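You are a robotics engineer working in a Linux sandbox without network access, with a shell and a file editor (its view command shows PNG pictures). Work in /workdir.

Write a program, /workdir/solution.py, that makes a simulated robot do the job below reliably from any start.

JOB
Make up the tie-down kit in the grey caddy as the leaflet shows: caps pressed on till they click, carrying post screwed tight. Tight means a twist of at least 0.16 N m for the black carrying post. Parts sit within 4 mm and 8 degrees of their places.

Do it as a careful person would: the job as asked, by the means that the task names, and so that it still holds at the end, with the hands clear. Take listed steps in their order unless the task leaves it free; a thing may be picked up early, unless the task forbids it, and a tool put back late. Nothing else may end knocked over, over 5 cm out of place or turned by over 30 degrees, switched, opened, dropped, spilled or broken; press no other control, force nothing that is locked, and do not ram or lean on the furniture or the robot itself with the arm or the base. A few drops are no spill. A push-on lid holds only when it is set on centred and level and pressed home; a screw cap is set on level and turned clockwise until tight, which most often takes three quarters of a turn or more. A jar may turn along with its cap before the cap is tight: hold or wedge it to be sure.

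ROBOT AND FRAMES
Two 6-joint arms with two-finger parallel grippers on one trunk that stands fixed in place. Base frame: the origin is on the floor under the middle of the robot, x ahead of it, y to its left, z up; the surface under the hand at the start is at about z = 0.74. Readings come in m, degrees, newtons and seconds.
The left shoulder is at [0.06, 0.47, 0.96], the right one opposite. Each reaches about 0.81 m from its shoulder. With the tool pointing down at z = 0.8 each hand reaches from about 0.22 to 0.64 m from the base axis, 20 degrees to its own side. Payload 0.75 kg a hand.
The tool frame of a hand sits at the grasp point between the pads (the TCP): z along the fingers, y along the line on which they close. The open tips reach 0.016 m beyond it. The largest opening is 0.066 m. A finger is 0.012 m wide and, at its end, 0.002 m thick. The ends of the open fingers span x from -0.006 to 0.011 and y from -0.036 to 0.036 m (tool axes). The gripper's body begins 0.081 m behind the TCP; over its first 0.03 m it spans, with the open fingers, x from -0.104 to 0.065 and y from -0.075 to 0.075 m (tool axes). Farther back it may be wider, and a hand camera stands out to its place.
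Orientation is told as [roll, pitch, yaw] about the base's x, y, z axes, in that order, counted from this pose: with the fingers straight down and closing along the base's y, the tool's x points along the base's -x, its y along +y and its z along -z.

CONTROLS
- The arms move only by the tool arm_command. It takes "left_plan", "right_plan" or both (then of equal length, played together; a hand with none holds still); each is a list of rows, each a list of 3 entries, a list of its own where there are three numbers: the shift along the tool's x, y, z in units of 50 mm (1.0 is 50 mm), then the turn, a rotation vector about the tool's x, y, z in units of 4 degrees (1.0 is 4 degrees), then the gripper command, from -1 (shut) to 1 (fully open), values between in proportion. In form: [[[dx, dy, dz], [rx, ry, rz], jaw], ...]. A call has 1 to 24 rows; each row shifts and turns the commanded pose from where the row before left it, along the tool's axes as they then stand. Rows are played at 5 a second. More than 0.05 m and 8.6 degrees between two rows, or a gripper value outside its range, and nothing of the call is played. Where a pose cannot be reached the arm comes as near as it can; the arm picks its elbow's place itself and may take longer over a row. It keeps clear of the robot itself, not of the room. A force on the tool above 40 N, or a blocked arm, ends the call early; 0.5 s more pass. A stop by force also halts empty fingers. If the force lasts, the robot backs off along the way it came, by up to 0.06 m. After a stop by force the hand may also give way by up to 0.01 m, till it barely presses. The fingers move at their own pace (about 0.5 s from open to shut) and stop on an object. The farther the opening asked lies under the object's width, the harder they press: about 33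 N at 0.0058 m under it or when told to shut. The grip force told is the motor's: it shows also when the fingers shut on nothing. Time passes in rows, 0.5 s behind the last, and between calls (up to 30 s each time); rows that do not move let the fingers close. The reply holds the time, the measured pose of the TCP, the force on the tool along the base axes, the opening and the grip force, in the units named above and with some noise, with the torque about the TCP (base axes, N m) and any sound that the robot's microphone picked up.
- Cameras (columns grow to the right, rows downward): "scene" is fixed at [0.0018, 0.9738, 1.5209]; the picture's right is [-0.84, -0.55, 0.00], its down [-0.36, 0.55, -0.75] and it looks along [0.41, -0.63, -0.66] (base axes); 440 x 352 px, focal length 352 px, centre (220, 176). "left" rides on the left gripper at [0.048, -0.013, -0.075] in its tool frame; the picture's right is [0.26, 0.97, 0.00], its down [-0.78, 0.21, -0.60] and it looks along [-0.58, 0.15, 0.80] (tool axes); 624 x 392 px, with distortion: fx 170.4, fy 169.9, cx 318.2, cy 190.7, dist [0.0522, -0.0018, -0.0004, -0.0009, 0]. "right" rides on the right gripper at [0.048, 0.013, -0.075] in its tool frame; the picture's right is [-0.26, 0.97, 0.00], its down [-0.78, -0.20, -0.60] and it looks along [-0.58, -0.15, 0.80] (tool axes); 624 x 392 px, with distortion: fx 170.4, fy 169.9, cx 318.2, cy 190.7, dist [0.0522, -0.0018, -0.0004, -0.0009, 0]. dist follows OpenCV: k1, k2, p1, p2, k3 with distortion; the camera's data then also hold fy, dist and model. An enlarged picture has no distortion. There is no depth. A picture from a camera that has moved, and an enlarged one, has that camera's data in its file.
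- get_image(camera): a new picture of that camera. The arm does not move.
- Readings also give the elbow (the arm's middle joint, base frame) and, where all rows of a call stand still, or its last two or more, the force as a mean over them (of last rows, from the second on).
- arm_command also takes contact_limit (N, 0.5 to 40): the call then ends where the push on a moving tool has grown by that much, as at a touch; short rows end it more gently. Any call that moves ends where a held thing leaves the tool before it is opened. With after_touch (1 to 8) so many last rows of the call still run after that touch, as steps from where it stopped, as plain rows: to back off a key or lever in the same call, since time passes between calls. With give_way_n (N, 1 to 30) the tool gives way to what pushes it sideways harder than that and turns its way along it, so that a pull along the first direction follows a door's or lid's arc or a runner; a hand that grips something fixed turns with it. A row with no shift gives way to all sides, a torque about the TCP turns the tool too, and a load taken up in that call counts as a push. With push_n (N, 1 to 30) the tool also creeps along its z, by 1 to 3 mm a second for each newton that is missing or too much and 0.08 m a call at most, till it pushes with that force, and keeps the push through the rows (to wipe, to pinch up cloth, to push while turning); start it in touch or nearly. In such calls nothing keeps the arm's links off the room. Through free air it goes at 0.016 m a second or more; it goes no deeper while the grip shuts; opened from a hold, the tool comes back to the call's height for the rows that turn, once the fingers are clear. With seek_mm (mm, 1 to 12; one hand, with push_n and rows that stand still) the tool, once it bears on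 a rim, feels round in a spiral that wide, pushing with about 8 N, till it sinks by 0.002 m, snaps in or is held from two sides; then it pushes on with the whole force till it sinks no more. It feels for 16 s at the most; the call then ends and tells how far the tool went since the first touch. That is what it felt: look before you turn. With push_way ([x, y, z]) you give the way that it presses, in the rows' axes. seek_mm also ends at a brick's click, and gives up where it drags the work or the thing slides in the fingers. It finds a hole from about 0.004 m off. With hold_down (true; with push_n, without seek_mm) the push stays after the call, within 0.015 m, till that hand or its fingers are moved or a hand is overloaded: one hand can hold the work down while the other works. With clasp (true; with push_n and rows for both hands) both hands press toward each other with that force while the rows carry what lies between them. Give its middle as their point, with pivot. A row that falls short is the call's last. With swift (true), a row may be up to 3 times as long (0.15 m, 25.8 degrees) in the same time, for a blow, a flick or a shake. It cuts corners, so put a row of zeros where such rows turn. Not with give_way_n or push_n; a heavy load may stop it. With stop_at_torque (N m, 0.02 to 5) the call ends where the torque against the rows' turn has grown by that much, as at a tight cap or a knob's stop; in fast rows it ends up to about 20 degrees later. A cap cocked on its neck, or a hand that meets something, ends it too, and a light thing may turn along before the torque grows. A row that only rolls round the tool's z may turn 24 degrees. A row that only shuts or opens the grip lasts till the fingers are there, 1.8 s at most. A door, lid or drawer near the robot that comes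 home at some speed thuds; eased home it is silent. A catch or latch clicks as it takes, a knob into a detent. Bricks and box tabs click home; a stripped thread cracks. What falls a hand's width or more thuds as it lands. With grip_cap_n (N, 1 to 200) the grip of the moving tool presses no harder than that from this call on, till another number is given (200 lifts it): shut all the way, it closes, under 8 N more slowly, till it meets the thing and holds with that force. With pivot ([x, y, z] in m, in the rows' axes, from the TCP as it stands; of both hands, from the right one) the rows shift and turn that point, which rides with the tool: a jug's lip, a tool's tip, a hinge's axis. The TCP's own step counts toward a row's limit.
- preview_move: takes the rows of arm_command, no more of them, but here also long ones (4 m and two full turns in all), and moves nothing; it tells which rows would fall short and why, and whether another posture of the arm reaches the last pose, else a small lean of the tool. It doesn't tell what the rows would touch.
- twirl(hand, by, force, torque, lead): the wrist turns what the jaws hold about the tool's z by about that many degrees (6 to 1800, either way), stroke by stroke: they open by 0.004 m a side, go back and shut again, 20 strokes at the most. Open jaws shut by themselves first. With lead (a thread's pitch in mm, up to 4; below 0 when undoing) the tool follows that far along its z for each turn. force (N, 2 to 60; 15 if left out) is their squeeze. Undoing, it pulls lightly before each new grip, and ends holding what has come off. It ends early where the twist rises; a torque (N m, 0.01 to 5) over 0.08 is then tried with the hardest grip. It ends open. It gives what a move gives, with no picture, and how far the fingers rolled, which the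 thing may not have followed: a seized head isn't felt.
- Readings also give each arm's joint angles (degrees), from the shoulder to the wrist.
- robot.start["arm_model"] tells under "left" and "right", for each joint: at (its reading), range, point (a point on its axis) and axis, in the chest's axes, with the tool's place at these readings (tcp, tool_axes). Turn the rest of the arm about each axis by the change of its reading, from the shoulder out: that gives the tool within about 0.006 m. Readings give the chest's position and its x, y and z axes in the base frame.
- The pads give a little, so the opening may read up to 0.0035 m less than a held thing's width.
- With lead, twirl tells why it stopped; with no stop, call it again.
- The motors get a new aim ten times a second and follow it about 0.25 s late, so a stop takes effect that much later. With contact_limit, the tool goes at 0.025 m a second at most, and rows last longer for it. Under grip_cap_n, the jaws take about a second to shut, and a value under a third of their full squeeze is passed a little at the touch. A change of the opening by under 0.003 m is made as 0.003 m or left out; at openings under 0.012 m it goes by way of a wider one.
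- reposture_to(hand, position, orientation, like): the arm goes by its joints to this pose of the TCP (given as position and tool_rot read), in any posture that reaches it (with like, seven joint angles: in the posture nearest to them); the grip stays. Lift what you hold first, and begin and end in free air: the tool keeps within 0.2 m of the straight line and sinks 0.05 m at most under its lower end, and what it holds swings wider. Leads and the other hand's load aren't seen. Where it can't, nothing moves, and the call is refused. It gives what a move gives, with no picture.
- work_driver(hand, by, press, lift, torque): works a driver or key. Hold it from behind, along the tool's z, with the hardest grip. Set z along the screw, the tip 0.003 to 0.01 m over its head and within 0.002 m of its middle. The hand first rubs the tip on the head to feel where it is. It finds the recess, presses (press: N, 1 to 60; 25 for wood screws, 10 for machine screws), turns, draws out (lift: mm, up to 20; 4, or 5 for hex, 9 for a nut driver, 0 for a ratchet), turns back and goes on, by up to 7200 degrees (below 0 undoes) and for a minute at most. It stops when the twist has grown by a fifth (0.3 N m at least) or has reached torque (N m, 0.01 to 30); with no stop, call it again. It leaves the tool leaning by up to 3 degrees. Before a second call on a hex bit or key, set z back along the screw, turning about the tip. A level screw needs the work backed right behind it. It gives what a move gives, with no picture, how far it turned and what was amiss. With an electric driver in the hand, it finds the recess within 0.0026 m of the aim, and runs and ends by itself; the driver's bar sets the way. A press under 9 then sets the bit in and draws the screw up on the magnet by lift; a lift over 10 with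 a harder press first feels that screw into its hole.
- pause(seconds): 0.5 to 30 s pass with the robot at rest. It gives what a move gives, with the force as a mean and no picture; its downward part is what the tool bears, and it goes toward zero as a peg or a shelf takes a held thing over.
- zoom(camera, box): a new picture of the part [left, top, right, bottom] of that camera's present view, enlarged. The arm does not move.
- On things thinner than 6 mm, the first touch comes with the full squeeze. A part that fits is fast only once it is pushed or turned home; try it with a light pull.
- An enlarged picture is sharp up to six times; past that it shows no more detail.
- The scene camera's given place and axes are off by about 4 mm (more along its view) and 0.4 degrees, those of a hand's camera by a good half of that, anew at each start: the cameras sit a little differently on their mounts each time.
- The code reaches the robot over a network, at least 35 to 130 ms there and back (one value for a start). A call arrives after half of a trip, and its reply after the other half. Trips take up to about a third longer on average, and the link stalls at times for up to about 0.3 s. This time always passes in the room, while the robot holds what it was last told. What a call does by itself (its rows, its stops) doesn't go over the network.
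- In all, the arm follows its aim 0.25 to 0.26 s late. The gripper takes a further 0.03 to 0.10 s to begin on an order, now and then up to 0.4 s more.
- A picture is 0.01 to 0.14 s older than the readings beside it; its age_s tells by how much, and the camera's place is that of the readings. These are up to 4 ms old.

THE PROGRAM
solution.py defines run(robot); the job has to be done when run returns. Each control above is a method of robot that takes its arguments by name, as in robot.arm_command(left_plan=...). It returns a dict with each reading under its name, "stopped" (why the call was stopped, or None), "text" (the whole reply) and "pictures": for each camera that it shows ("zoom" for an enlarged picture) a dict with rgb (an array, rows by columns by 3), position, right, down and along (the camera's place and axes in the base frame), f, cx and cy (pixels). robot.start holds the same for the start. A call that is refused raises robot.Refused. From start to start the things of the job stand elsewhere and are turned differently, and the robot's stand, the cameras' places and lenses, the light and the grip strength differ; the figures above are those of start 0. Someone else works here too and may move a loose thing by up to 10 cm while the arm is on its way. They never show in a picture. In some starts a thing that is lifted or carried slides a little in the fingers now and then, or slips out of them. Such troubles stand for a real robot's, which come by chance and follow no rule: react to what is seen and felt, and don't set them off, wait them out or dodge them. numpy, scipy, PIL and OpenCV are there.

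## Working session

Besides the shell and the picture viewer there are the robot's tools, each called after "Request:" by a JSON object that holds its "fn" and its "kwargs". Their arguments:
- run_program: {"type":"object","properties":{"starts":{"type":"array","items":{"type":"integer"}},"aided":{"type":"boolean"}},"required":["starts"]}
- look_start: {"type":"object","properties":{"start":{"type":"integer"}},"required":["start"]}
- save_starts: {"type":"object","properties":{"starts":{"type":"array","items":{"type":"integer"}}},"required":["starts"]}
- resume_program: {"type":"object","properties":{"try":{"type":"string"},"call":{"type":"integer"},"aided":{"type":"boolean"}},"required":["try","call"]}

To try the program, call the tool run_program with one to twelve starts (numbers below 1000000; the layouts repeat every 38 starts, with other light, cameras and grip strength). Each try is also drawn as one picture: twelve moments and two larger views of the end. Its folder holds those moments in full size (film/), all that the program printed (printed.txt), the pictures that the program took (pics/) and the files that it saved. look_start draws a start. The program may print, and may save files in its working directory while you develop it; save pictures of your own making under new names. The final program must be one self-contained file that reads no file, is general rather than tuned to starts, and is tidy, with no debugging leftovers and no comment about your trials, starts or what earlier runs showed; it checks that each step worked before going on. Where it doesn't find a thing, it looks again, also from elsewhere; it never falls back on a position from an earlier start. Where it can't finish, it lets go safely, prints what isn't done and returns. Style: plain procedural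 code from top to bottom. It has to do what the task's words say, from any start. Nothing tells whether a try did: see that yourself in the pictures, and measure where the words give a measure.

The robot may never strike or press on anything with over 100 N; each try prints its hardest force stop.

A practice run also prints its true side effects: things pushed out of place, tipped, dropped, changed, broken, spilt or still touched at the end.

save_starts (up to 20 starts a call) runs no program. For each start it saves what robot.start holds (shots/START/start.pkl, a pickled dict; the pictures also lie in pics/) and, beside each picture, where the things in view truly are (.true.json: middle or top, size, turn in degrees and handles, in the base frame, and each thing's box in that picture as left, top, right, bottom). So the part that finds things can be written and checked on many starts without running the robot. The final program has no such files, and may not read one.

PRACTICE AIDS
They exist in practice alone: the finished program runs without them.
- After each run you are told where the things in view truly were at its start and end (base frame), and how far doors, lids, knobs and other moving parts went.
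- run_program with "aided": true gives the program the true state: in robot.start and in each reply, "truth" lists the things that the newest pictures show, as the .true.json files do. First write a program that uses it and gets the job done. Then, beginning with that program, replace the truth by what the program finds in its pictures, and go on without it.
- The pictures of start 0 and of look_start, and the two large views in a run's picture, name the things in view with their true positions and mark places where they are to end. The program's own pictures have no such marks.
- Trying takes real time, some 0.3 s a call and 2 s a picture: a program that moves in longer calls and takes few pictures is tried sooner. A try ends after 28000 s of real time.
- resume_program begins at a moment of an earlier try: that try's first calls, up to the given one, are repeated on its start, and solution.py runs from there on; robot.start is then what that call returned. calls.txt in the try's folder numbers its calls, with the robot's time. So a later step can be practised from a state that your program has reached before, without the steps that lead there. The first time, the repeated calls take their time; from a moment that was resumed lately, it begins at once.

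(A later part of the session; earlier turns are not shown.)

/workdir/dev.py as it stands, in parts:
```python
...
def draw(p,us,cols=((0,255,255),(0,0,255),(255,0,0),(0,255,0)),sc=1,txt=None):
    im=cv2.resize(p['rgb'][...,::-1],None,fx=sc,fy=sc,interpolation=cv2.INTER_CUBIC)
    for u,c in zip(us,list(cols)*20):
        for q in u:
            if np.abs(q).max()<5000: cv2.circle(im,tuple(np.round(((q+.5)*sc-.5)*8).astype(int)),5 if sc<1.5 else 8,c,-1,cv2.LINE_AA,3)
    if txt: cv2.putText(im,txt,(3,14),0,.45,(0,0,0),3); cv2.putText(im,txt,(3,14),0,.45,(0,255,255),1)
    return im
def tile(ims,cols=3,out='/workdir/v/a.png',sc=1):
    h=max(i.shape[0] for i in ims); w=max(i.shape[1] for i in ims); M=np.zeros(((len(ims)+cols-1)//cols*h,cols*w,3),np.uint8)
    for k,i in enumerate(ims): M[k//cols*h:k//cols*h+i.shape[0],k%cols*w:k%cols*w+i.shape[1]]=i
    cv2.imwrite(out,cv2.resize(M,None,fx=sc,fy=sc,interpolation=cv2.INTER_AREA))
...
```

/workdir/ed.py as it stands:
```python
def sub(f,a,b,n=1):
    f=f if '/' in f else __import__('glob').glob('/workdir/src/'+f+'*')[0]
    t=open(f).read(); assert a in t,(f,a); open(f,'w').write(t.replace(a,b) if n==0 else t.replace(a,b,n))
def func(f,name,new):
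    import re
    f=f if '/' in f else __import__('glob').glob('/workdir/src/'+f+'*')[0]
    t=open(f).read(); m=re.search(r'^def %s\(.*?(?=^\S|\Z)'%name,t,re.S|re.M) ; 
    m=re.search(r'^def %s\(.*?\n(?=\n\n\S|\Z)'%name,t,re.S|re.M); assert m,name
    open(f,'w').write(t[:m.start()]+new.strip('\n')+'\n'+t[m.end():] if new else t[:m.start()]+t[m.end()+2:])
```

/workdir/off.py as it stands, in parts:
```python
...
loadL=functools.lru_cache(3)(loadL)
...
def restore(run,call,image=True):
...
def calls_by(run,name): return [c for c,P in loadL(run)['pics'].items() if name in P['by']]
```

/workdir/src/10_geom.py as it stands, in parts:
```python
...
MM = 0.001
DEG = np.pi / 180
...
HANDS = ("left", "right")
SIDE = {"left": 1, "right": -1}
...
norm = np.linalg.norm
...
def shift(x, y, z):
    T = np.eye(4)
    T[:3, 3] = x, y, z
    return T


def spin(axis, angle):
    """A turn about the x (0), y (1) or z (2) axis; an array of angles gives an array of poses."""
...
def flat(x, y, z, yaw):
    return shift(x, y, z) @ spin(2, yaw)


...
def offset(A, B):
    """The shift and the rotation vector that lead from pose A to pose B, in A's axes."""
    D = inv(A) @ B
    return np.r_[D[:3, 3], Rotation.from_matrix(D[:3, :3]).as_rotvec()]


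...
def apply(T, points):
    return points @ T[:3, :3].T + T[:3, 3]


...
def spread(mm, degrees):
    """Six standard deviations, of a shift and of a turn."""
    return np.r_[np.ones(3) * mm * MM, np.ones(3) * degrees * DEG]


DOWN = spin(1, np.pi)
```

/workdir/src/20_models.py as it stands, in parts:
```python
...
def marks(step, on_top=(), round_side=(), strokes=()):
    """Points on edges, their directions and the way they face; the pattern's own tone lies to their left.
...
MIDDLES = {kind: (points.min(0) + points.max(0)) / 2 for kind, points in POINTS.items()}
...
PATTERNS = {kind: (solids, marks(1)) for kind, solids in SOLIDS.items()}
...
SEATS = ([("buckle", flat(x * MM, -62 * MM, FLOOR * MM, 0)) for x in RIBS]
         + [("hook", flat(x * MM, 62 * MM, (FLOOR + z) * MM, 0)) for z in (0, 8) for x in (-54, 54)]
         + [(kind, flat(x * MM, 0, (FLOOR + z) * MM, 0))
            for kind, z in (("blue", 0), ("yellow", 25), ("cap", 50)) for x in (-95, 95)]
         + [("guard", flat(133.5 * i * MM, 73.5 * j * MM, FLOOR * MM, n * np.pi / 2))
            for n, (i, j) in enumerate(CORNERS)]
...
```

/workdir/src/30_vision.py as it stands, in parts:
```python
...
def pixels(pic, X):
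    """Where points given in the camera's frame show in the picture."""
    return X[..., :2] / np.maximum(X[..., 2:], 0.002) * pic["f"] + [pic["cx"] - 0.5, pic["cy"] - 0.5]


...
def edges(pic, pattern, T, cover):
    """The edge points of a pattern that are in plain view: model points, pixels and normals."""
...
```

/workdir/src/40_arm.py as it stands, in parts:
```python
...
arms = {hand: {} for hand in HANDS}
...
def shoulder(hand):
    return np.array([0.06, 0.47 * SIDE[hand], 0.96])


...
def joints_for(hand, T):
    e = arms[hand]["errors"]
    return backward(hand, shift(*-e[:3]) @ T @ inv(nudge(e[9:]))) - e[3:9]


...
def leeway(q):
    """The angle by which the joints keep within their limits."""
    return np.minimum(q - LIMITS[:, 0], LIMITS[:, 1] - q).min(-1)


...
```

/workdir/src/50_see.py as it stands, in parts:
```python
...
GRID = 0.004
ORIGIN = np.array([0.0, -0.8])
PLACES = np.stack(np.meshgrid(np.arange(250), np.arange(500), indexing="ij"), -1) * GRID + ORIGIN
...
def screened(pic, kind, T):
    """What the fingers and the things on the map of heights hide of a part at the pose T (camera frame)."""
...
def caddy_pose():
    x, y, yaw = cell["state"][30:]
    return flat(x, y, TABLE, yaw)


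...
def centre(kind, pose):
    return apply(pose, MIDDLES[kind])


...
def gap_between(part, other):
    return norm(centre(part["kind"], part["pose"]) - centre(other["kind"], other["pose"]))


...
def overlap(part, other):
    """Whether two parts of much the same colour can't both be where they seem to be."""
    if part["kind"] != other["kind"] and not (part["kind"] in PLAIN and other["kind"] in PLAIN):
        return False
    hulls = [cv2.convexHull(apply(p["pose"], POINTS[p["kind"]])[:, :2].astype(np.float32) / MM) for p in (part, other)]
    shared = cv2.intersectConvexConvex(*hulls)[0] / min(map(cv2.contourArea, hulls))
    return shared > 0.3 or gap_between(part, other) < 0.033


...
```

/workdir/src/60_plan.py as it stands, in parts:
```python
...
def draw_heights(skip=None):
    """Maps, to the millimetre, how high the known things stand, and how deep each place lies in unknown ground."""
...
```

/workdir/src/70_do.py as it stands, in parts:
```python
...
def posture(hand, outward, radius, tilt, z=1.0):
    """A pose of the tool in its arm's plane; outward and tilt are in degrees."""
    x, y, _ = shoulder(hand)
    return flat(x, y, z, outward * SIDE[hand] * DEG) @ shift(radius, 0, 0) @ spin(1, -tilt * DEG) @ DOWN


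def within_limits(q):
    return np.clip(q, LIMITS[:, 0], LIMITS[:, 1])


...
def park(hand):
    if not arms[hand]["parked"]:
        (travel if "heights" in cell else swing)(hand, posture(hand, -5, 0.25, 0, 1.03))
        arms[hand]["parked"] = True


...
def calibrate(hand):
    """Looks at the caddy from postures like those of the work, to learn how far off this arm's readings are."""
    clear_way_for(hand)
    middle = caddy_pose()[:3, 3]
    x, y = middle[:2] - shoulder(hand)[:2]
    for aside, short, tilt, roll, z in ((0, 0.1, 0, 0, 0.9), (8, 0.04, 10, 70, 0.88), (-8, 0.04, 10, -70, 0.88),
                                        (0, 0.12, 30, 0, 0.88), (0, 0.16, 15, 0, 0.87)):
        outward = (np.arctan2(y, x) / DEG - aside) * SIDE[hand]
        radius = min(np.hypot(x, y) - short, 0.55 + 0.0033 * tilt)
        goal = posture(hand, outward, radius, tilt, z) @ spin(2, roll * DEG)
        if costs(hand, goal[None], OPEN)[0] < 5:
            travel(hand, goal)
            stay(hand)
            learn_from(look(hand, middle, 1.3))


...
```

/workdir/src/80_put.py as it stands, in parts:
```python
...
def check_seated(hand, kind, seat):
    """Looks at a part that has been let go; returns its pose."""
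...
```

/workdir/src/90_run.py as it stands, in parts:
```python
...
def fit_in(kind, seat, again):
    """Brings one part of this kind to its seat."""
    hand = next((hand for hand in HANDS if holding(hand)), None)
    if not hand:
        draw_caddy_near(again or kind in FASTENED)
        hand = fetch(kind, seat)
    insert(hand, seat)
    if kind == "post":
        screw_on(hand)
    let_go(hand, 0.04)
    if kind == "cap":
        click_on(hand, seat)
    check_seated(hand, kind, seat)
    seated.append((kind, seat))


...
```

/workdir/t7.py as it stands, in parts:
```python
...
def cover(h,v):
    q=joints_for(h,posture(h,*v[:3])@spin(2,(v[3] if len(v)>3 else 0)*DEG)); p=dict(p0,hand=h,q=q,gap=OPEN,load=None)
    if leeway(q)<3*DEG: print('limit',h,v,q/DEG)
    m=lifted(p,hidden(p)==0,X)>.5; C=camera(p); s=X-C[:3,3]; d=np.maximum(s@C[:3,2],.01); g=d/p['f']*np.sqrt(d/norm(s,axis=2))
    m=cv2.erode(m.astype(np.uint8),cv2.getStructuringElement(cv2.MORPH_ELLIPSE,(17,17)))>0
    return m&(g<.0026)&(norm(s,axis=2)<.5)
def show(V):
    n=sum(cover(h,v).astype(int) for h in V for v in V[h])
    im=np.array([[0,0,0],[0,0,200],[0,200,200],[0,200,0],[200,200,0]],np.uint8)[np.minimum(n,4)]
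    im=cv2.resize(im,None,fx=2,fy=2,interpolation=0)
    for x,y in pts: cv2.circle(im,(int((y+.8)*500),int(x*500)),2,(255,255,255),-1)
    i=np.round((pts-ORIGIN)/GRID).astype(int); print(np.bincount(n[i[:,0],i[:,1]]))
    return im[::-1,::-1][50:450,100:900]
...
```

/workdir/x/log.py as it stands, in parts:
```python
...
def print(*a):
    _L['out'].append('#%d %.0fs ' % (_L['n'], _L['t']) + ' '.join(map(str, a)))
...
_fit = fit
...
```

View /workdir/v/a.png

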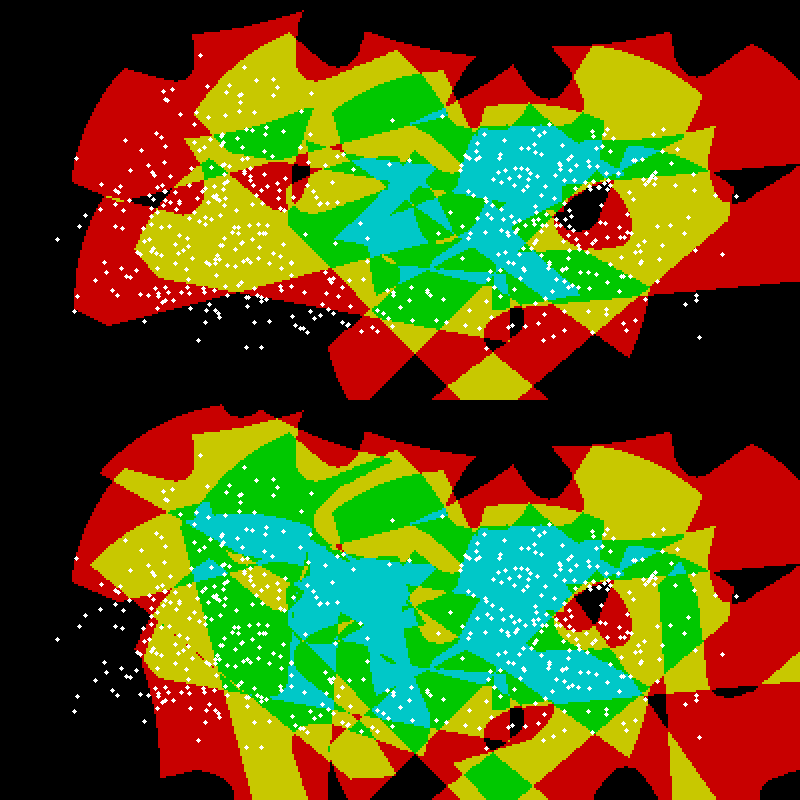

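```bash
cd /workdir && cat > t8.py <<'EOF'
exec(open('t7.py').read().split("if __name__")[0])
w=np.zeros(PLACES.shape[:2],np.float32); i=np.round((pts-ORIGIN)/GRID).astype(int); np.add.at(w,(i[:,0],i[:,1]),1)
w=np.sqrt(cv2.GaussianBlur(w,(0,0),6))*(PLACES[...,0]>.19); sel=w>.008; w=w[sel]
C=[]
for h in HANDS:
    for out in range(-70,25,10):
        for r,tilt in ((.22,0),(.3,0),(.3,-15),(.4,10),(.5,15),(.55,20)):
            for roll in (-90,-45,0,45,90):
                T=posture(h,out,r,tilt)@spin(2,roll*DEG)
                if T[1,3]>.6 or T[1,3]<-.4 or T[0,3]<.22 or leeway(joints_for(h,T))<8*DEG: continue
                C.append((h,(out,r,tilt,roll),cover(h,(out,r,tilt,roll))[sel]))
M=np.array([c[2] for c in C]).astype(np.int8); val=np.array([0,10,14,15.3,15.6]+[15.7]*20); print(len(C))
pen=np.array([abs(c[1][3])*.002 for c in C])
S=[]
for it in range(15*5):
    if len(S)==15: S.pop(0)
    n=M[S].sum(0); g=M@((val[n+1]-val[n])*w)-pen; S.append(int(g.argmax()))
V={h:sorted(C[s][1] for s in S if C[s][0]==h) for h in HANDS}; print(V)
tile([show(V)],1)
EOF
python3 t8.py
```

```text
[ 0.2  -0.47] [0.79 0.88]
395
{'left': [(-60, 0.5, 15, -45), (-50, 0.55, 20, -90), (-40, 0.55, 20, -90), (-20, 0.3, -15, 0), (0, 0.4, 10, -90), (10, 0.3, -15, 0), (10, 0.3, -15, 45), (10, 0.5, 15, 0), (10, 0.55, 20, 0), (20, 0.3, -15, 45)], 'right': [(-40, 0.3, -15, -45), (-40, 0.4, 10, 0), (-40, 0.4, 10, 45), (-40, 0.5, 15, 90), (-20, 0.3, -15, 0)]}
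[  0   5  56 203 231  72   3]
```

View /workdir/v/a.png

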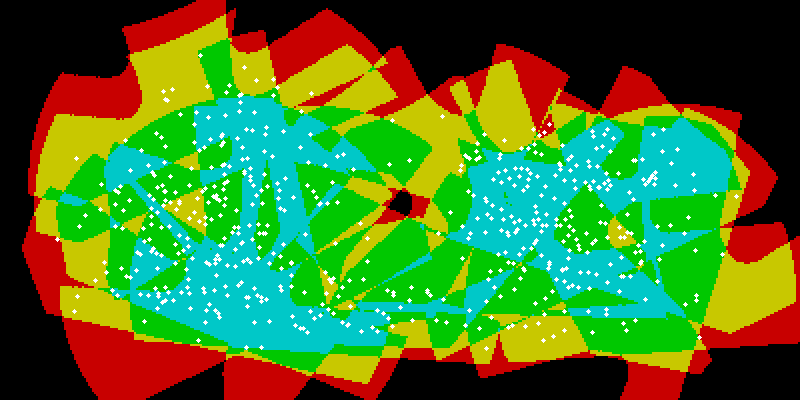

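```bash
cd /workdir && sed -i 's/T\[1,3\]>.6 /T[1,3]>.525 /; s/; sel=w>.008/; w=np.maximum(w,.035*(np.abs(PLACES-[.45,.15])<[.22,.3]).all(2)); sel=w>.008/; s/15\*5/16*5/; s/len(S)==15/len(S)==16/' t8.py && python3 t8.py
```

```text
[ 0.2  -0.47] [0.79 0.88]
365
{'left': [(-60, 0.55, 20, -90), (-20, 0.3, -15, 0), (-10, 0.55, 20, 0), (0, 0.4, 10, 0), (0, 0.55, 20, 0), (10, 0.3, -15, 0), (10, 0.3, -15, 45), (10, 0.3, 0, 0), (10, 0.3, 0, 45)], 'right': [(-60, 0.5, 15, 45), (-50, 0.55, 20, 0), (-40, 0.3, -15, -45), (-40, 0.5, 15, 0), (-40, 0.5, 15, 45), (-30, 0.3, -15, -45), (-20, 0.3, -15, 0)]}
[  0   4  42 170 225 103  18   8]
```

View /workdir/v/a.png

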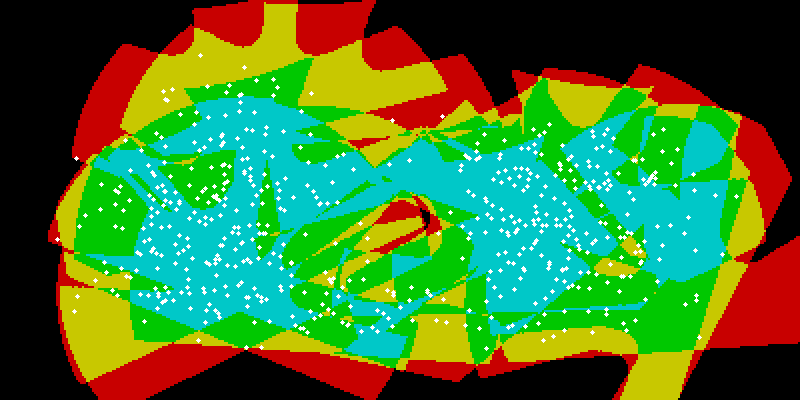

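```bash
cd /workdir && python3 - <<'EOF'
from ed import *
t=open('src/70_do.py').read()
a=t.index('VIEWS = '); b=t.index('def within_limits')
t=t[:a]+'''VIEWS = {"left": ((-20, 0.3, -15, 0), (10, 0.3, -15, 0), (10, 0.3, -15, 45), (10, 0.3, 0, 30), (0, 0.4, 10, 0),
                  (0, 0.55, 20, 0), (-15, 0.55, 20, 0), (-60, 0.55, 20, -90), (-45, 0.4, 10, 0)),
         "right": ((-20, 0.3, -15, 0), (-30, 0.3, -15, -45), (-45, 0.3, -15, -45), (-60, 0.5, 15, 45),
                   (-50, 0.55, 20, 0), (-40, 0.5, 15, 45), (-35, 0.5, 15, 0))}


def posture(hand, outward, radius, tilt, turn=0, z=1.0):
    """A pose of the tool in its arm's plane; the angles are in degrees."""
    x, y, _ = shoulder(hand)
    return (flat(x, y, z, outward * SIDE[hand] * DEG) @ shift(radius, 0, 0)
            @ spin(1, -tilt * DEG) @ DOWN @ spin(2, turn * DEG))


'''+t[b:]
open('src/70_do.py','w').write(t)
sub('70','posture(hand, -5, 0.25, 0, 1.03)','posture(hand, -5, 0.25, 0, 0, 1.03)')
sub('70','''tilt, roll, z in''','''tilt, turn, z in''')
sub('70','''posture(hand, outward, radius, tilt, z) @ spin(2, roll * DEG)''','''posture(hand, outward, radius, tilt, turn, z)''')
sub('50','gap_between(part, other) < 0.033','gap_between(part, other) < 0.04')
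EOF
cat > t9.py <<'EOF'
exec(open('off.py').read())
ims=[]; _fit=fit; last=[]
def fit(*a,**k):
    r=_fit(*a,**k); last.append((r,a)); return r
for run in sys.argv[1:]:
    L=loadL(run)
    for c in calls_by(run,'check_seated'):
        p=restore(run,c); look=lambda *a:p; stay=lambda *a:None; arms[p['hand']]['asked']=0; draw_heights()
        f=[f for f in L['fits'] if f['call']==c and f['kind']!='caddy']
        if not f: continue
        kind=f[-1]['kind'].replace('lever','buckle'); seat=min([s for k,s in SEATS if k==kind],key=lambda s:norm(centre(kind,caddy_pose()@s)-p['P']['point']))
        print(run[4:],c,kind,end=''); check_seated(p['hand'],kind,seat); (T,f,_),a=last[-1]
        u=np.clip(pixels(p,apply(T,MIDDLES[kind])).astype(int),[110,110],[514,278])
        im=draw(p,[edges(p,PATTERNS[a[1]],T,a[3])[1]])[u[1]-110:u[1]+110,u[0]-110:u[0]+110].copy()
        cv2.putText(im,f'{c} f{f:.2f}',(3,14),0,.45,(0,255,255),1); ims.append(im)
tile(ims[:21],7)
EOF
python3 t9.py 018_start15
```

```text
start15 100 buckle   let go: found 0.71 1.9 mm aside, -1.8 mm above, 1.0 degrees
start15 129 buckle   let go: found 0.71 1.0 mm aside, -1.3 mm above, 0.6 degrees
start15 165 buckle   let go: found 0.86 1.7 mm aside, -1.1 mm above, 0.8 degrees
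start15 257 buckle   let go: found 0.73 1.7 mm aside, -1.1 mm above, 0.5 degrees
start15 280 hook   let go: found 0.85 0.9 mm aside, 0.9 mm above, 1.7 degrees
start15 346 hook   let go: found 0.92 1.3 mm aside, 0.6 mm above, 0.4 degrees
start15 373 hook   let go: found 0.79 0.9 mm aside, 0.9 mm above, 1.4 degrees
start15 419 hook   let go: found 0.75 1.4 mm aside, 1.0 mm above, 1.4 degrees
start15 444 blue   let go: found 0.79 0.8 mm aside, 0.2 mm above, 0.5 degrees
start15 595 blue   let go: found 0.71 0.0 mm aside, 0.3 mm above, 0.2 degrees
start15 619 yellow   let go: found 0.81 0.4 mm aside, -0.1 mm above, 1.1 degrees
start15 645 yellow   let go: found 0.68 0.6 mm aside, 0.6 mm above, 0.6 degrees
start15 667 cap   let go: found 0.93 0.7 mm aside, 1.2 mm above, 0.6 degrees
start15 676 cap   let go: found 0.80 0.7 mm aside, 0.5 mm above, 0.6 degrees
start15 698 cap   let go: found 0.84 1.4 mm aside, 1.7 mm above, 0.3 degrees
start15 706 cap   let go: found 0.78 0.7 mm aside, 0.5 mm above, 0.5 degrees
start15 731 guard   let go: found 0.69 2.4 mm aside, -2.0 mm above, 3.5 degrees
start15 753 guard   let go: found 0.63 0.9 mm aside, -4.5 mm above, 2.3 degrees
start15 785 guard   let go: found 0.65 1.5 mm aside, -2.5 mm above, 3.3 degrees
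```

View /workdir/v/a.png

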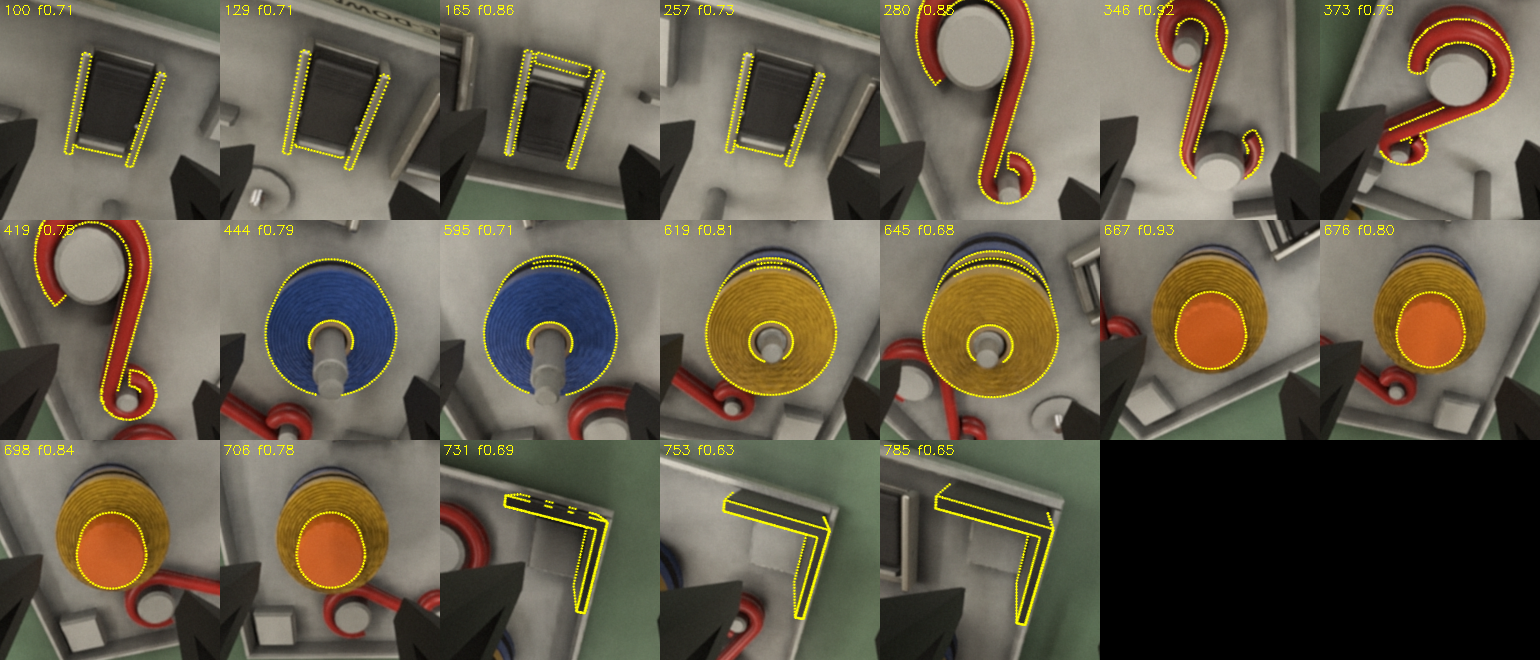

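```bash
cd /workdir && cat > t10.py <<'EOF'
exec(open('off.py').read())
from scipy.optimize import least_squares
# back-project the found edges of the top L onto the known height, using the caddy fit in the same picture
for run in ('018_start15','013_start0'):
  L=loadL(run)
  for c in calls_by(run,'check_seated'):
    f=[f for f in L['fits'] if f['call']==c]
    if f[-1]['kind']!='guard': continue
    p=restore(run,c); draw_heights(); Tc=[x for x in f if x['kind']=='caddy'][-1]['T']
    seat=min([s for k,s in SEATS if k=='guard'],key=lambda s:norm(centre('guard',caddy_pose()@s)-p['P']['point']))
    for size,th in ((21,4),(20.5,3.5),(20.3,3.5)):
        loop=np.array([(size,size,45),(-size,size,45),(-size,size-th,45),(size-th,size-th,45),(size-th,-size,45),(size,-size,45)])*MM
        T,found,_=fit(p,'guard',Tc@seat,screened(p,'guard',Tc@seat),np.r_[3*MM,3*MM,6*MM,1*DEG,1*DEG,4*DEG],(10,6,4,2.5,2),pattern=([],marks(.8,[loop])))
        print(c,size,'%.2f'%found,offset(Tc@seat,T)/spread(1,1),end=' | ')
    print()
EOF
python3 t10.py
```

```text
731 21 0.58 [ 0.36  0.29 -2.21  0.26  0.06 -0.01] | 731 20.5 0.65 [ 0.35  1.97  3.99 -0.25 -0.24 -0.31] | 731 20.3 0.66 [ 0.65  2.08  3.13 -0.35 -0.27 -0.34] | 
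753 21 0.69 [ 0.07 -0.75 -6.05  0.66  0.34 -0.24] | 753 20.5 0.51 [ 0.12 -0.27 -2.55  0.52  0.33 -0.39] | 753 20.3 0.55 [ 0.15  0.2  -1.72  0.62  0.36 -0.32] | 
785 21 0.66 [ 0.47 -1.26 -4.36  0.88  0.42 -0.16] | 785 20.5 0.63 [ 0.8  -1.25 -3.63  0.67  0.43 -0.43] | 785 20.3 0.62 [ 0.92 -0.91 -2.48  0.58  0.39 -0.42] | 
204 21 0.49 [-0.1   1.94  1.46  0.85  0.23  0.52] | 204 20.5 0.52 [ 0.69  0.91 -0.22  0.11 -0.01 -0.93] | 204 20.3 0.52 [ 0.73  1.16  1.06  0.11  0.01 -0.9 ] | 
226 21 0.75 [ 1.15  0.04 -3.15  0.47  0.3   0.48] | 226 20.5 0.70 [ 1.09  0.82 -1.25  0.79  0.48  0.35] | 226 20.3 0.69 [ 1.17  1.22 -0.11  0.73  0.46  0.36] | 
```

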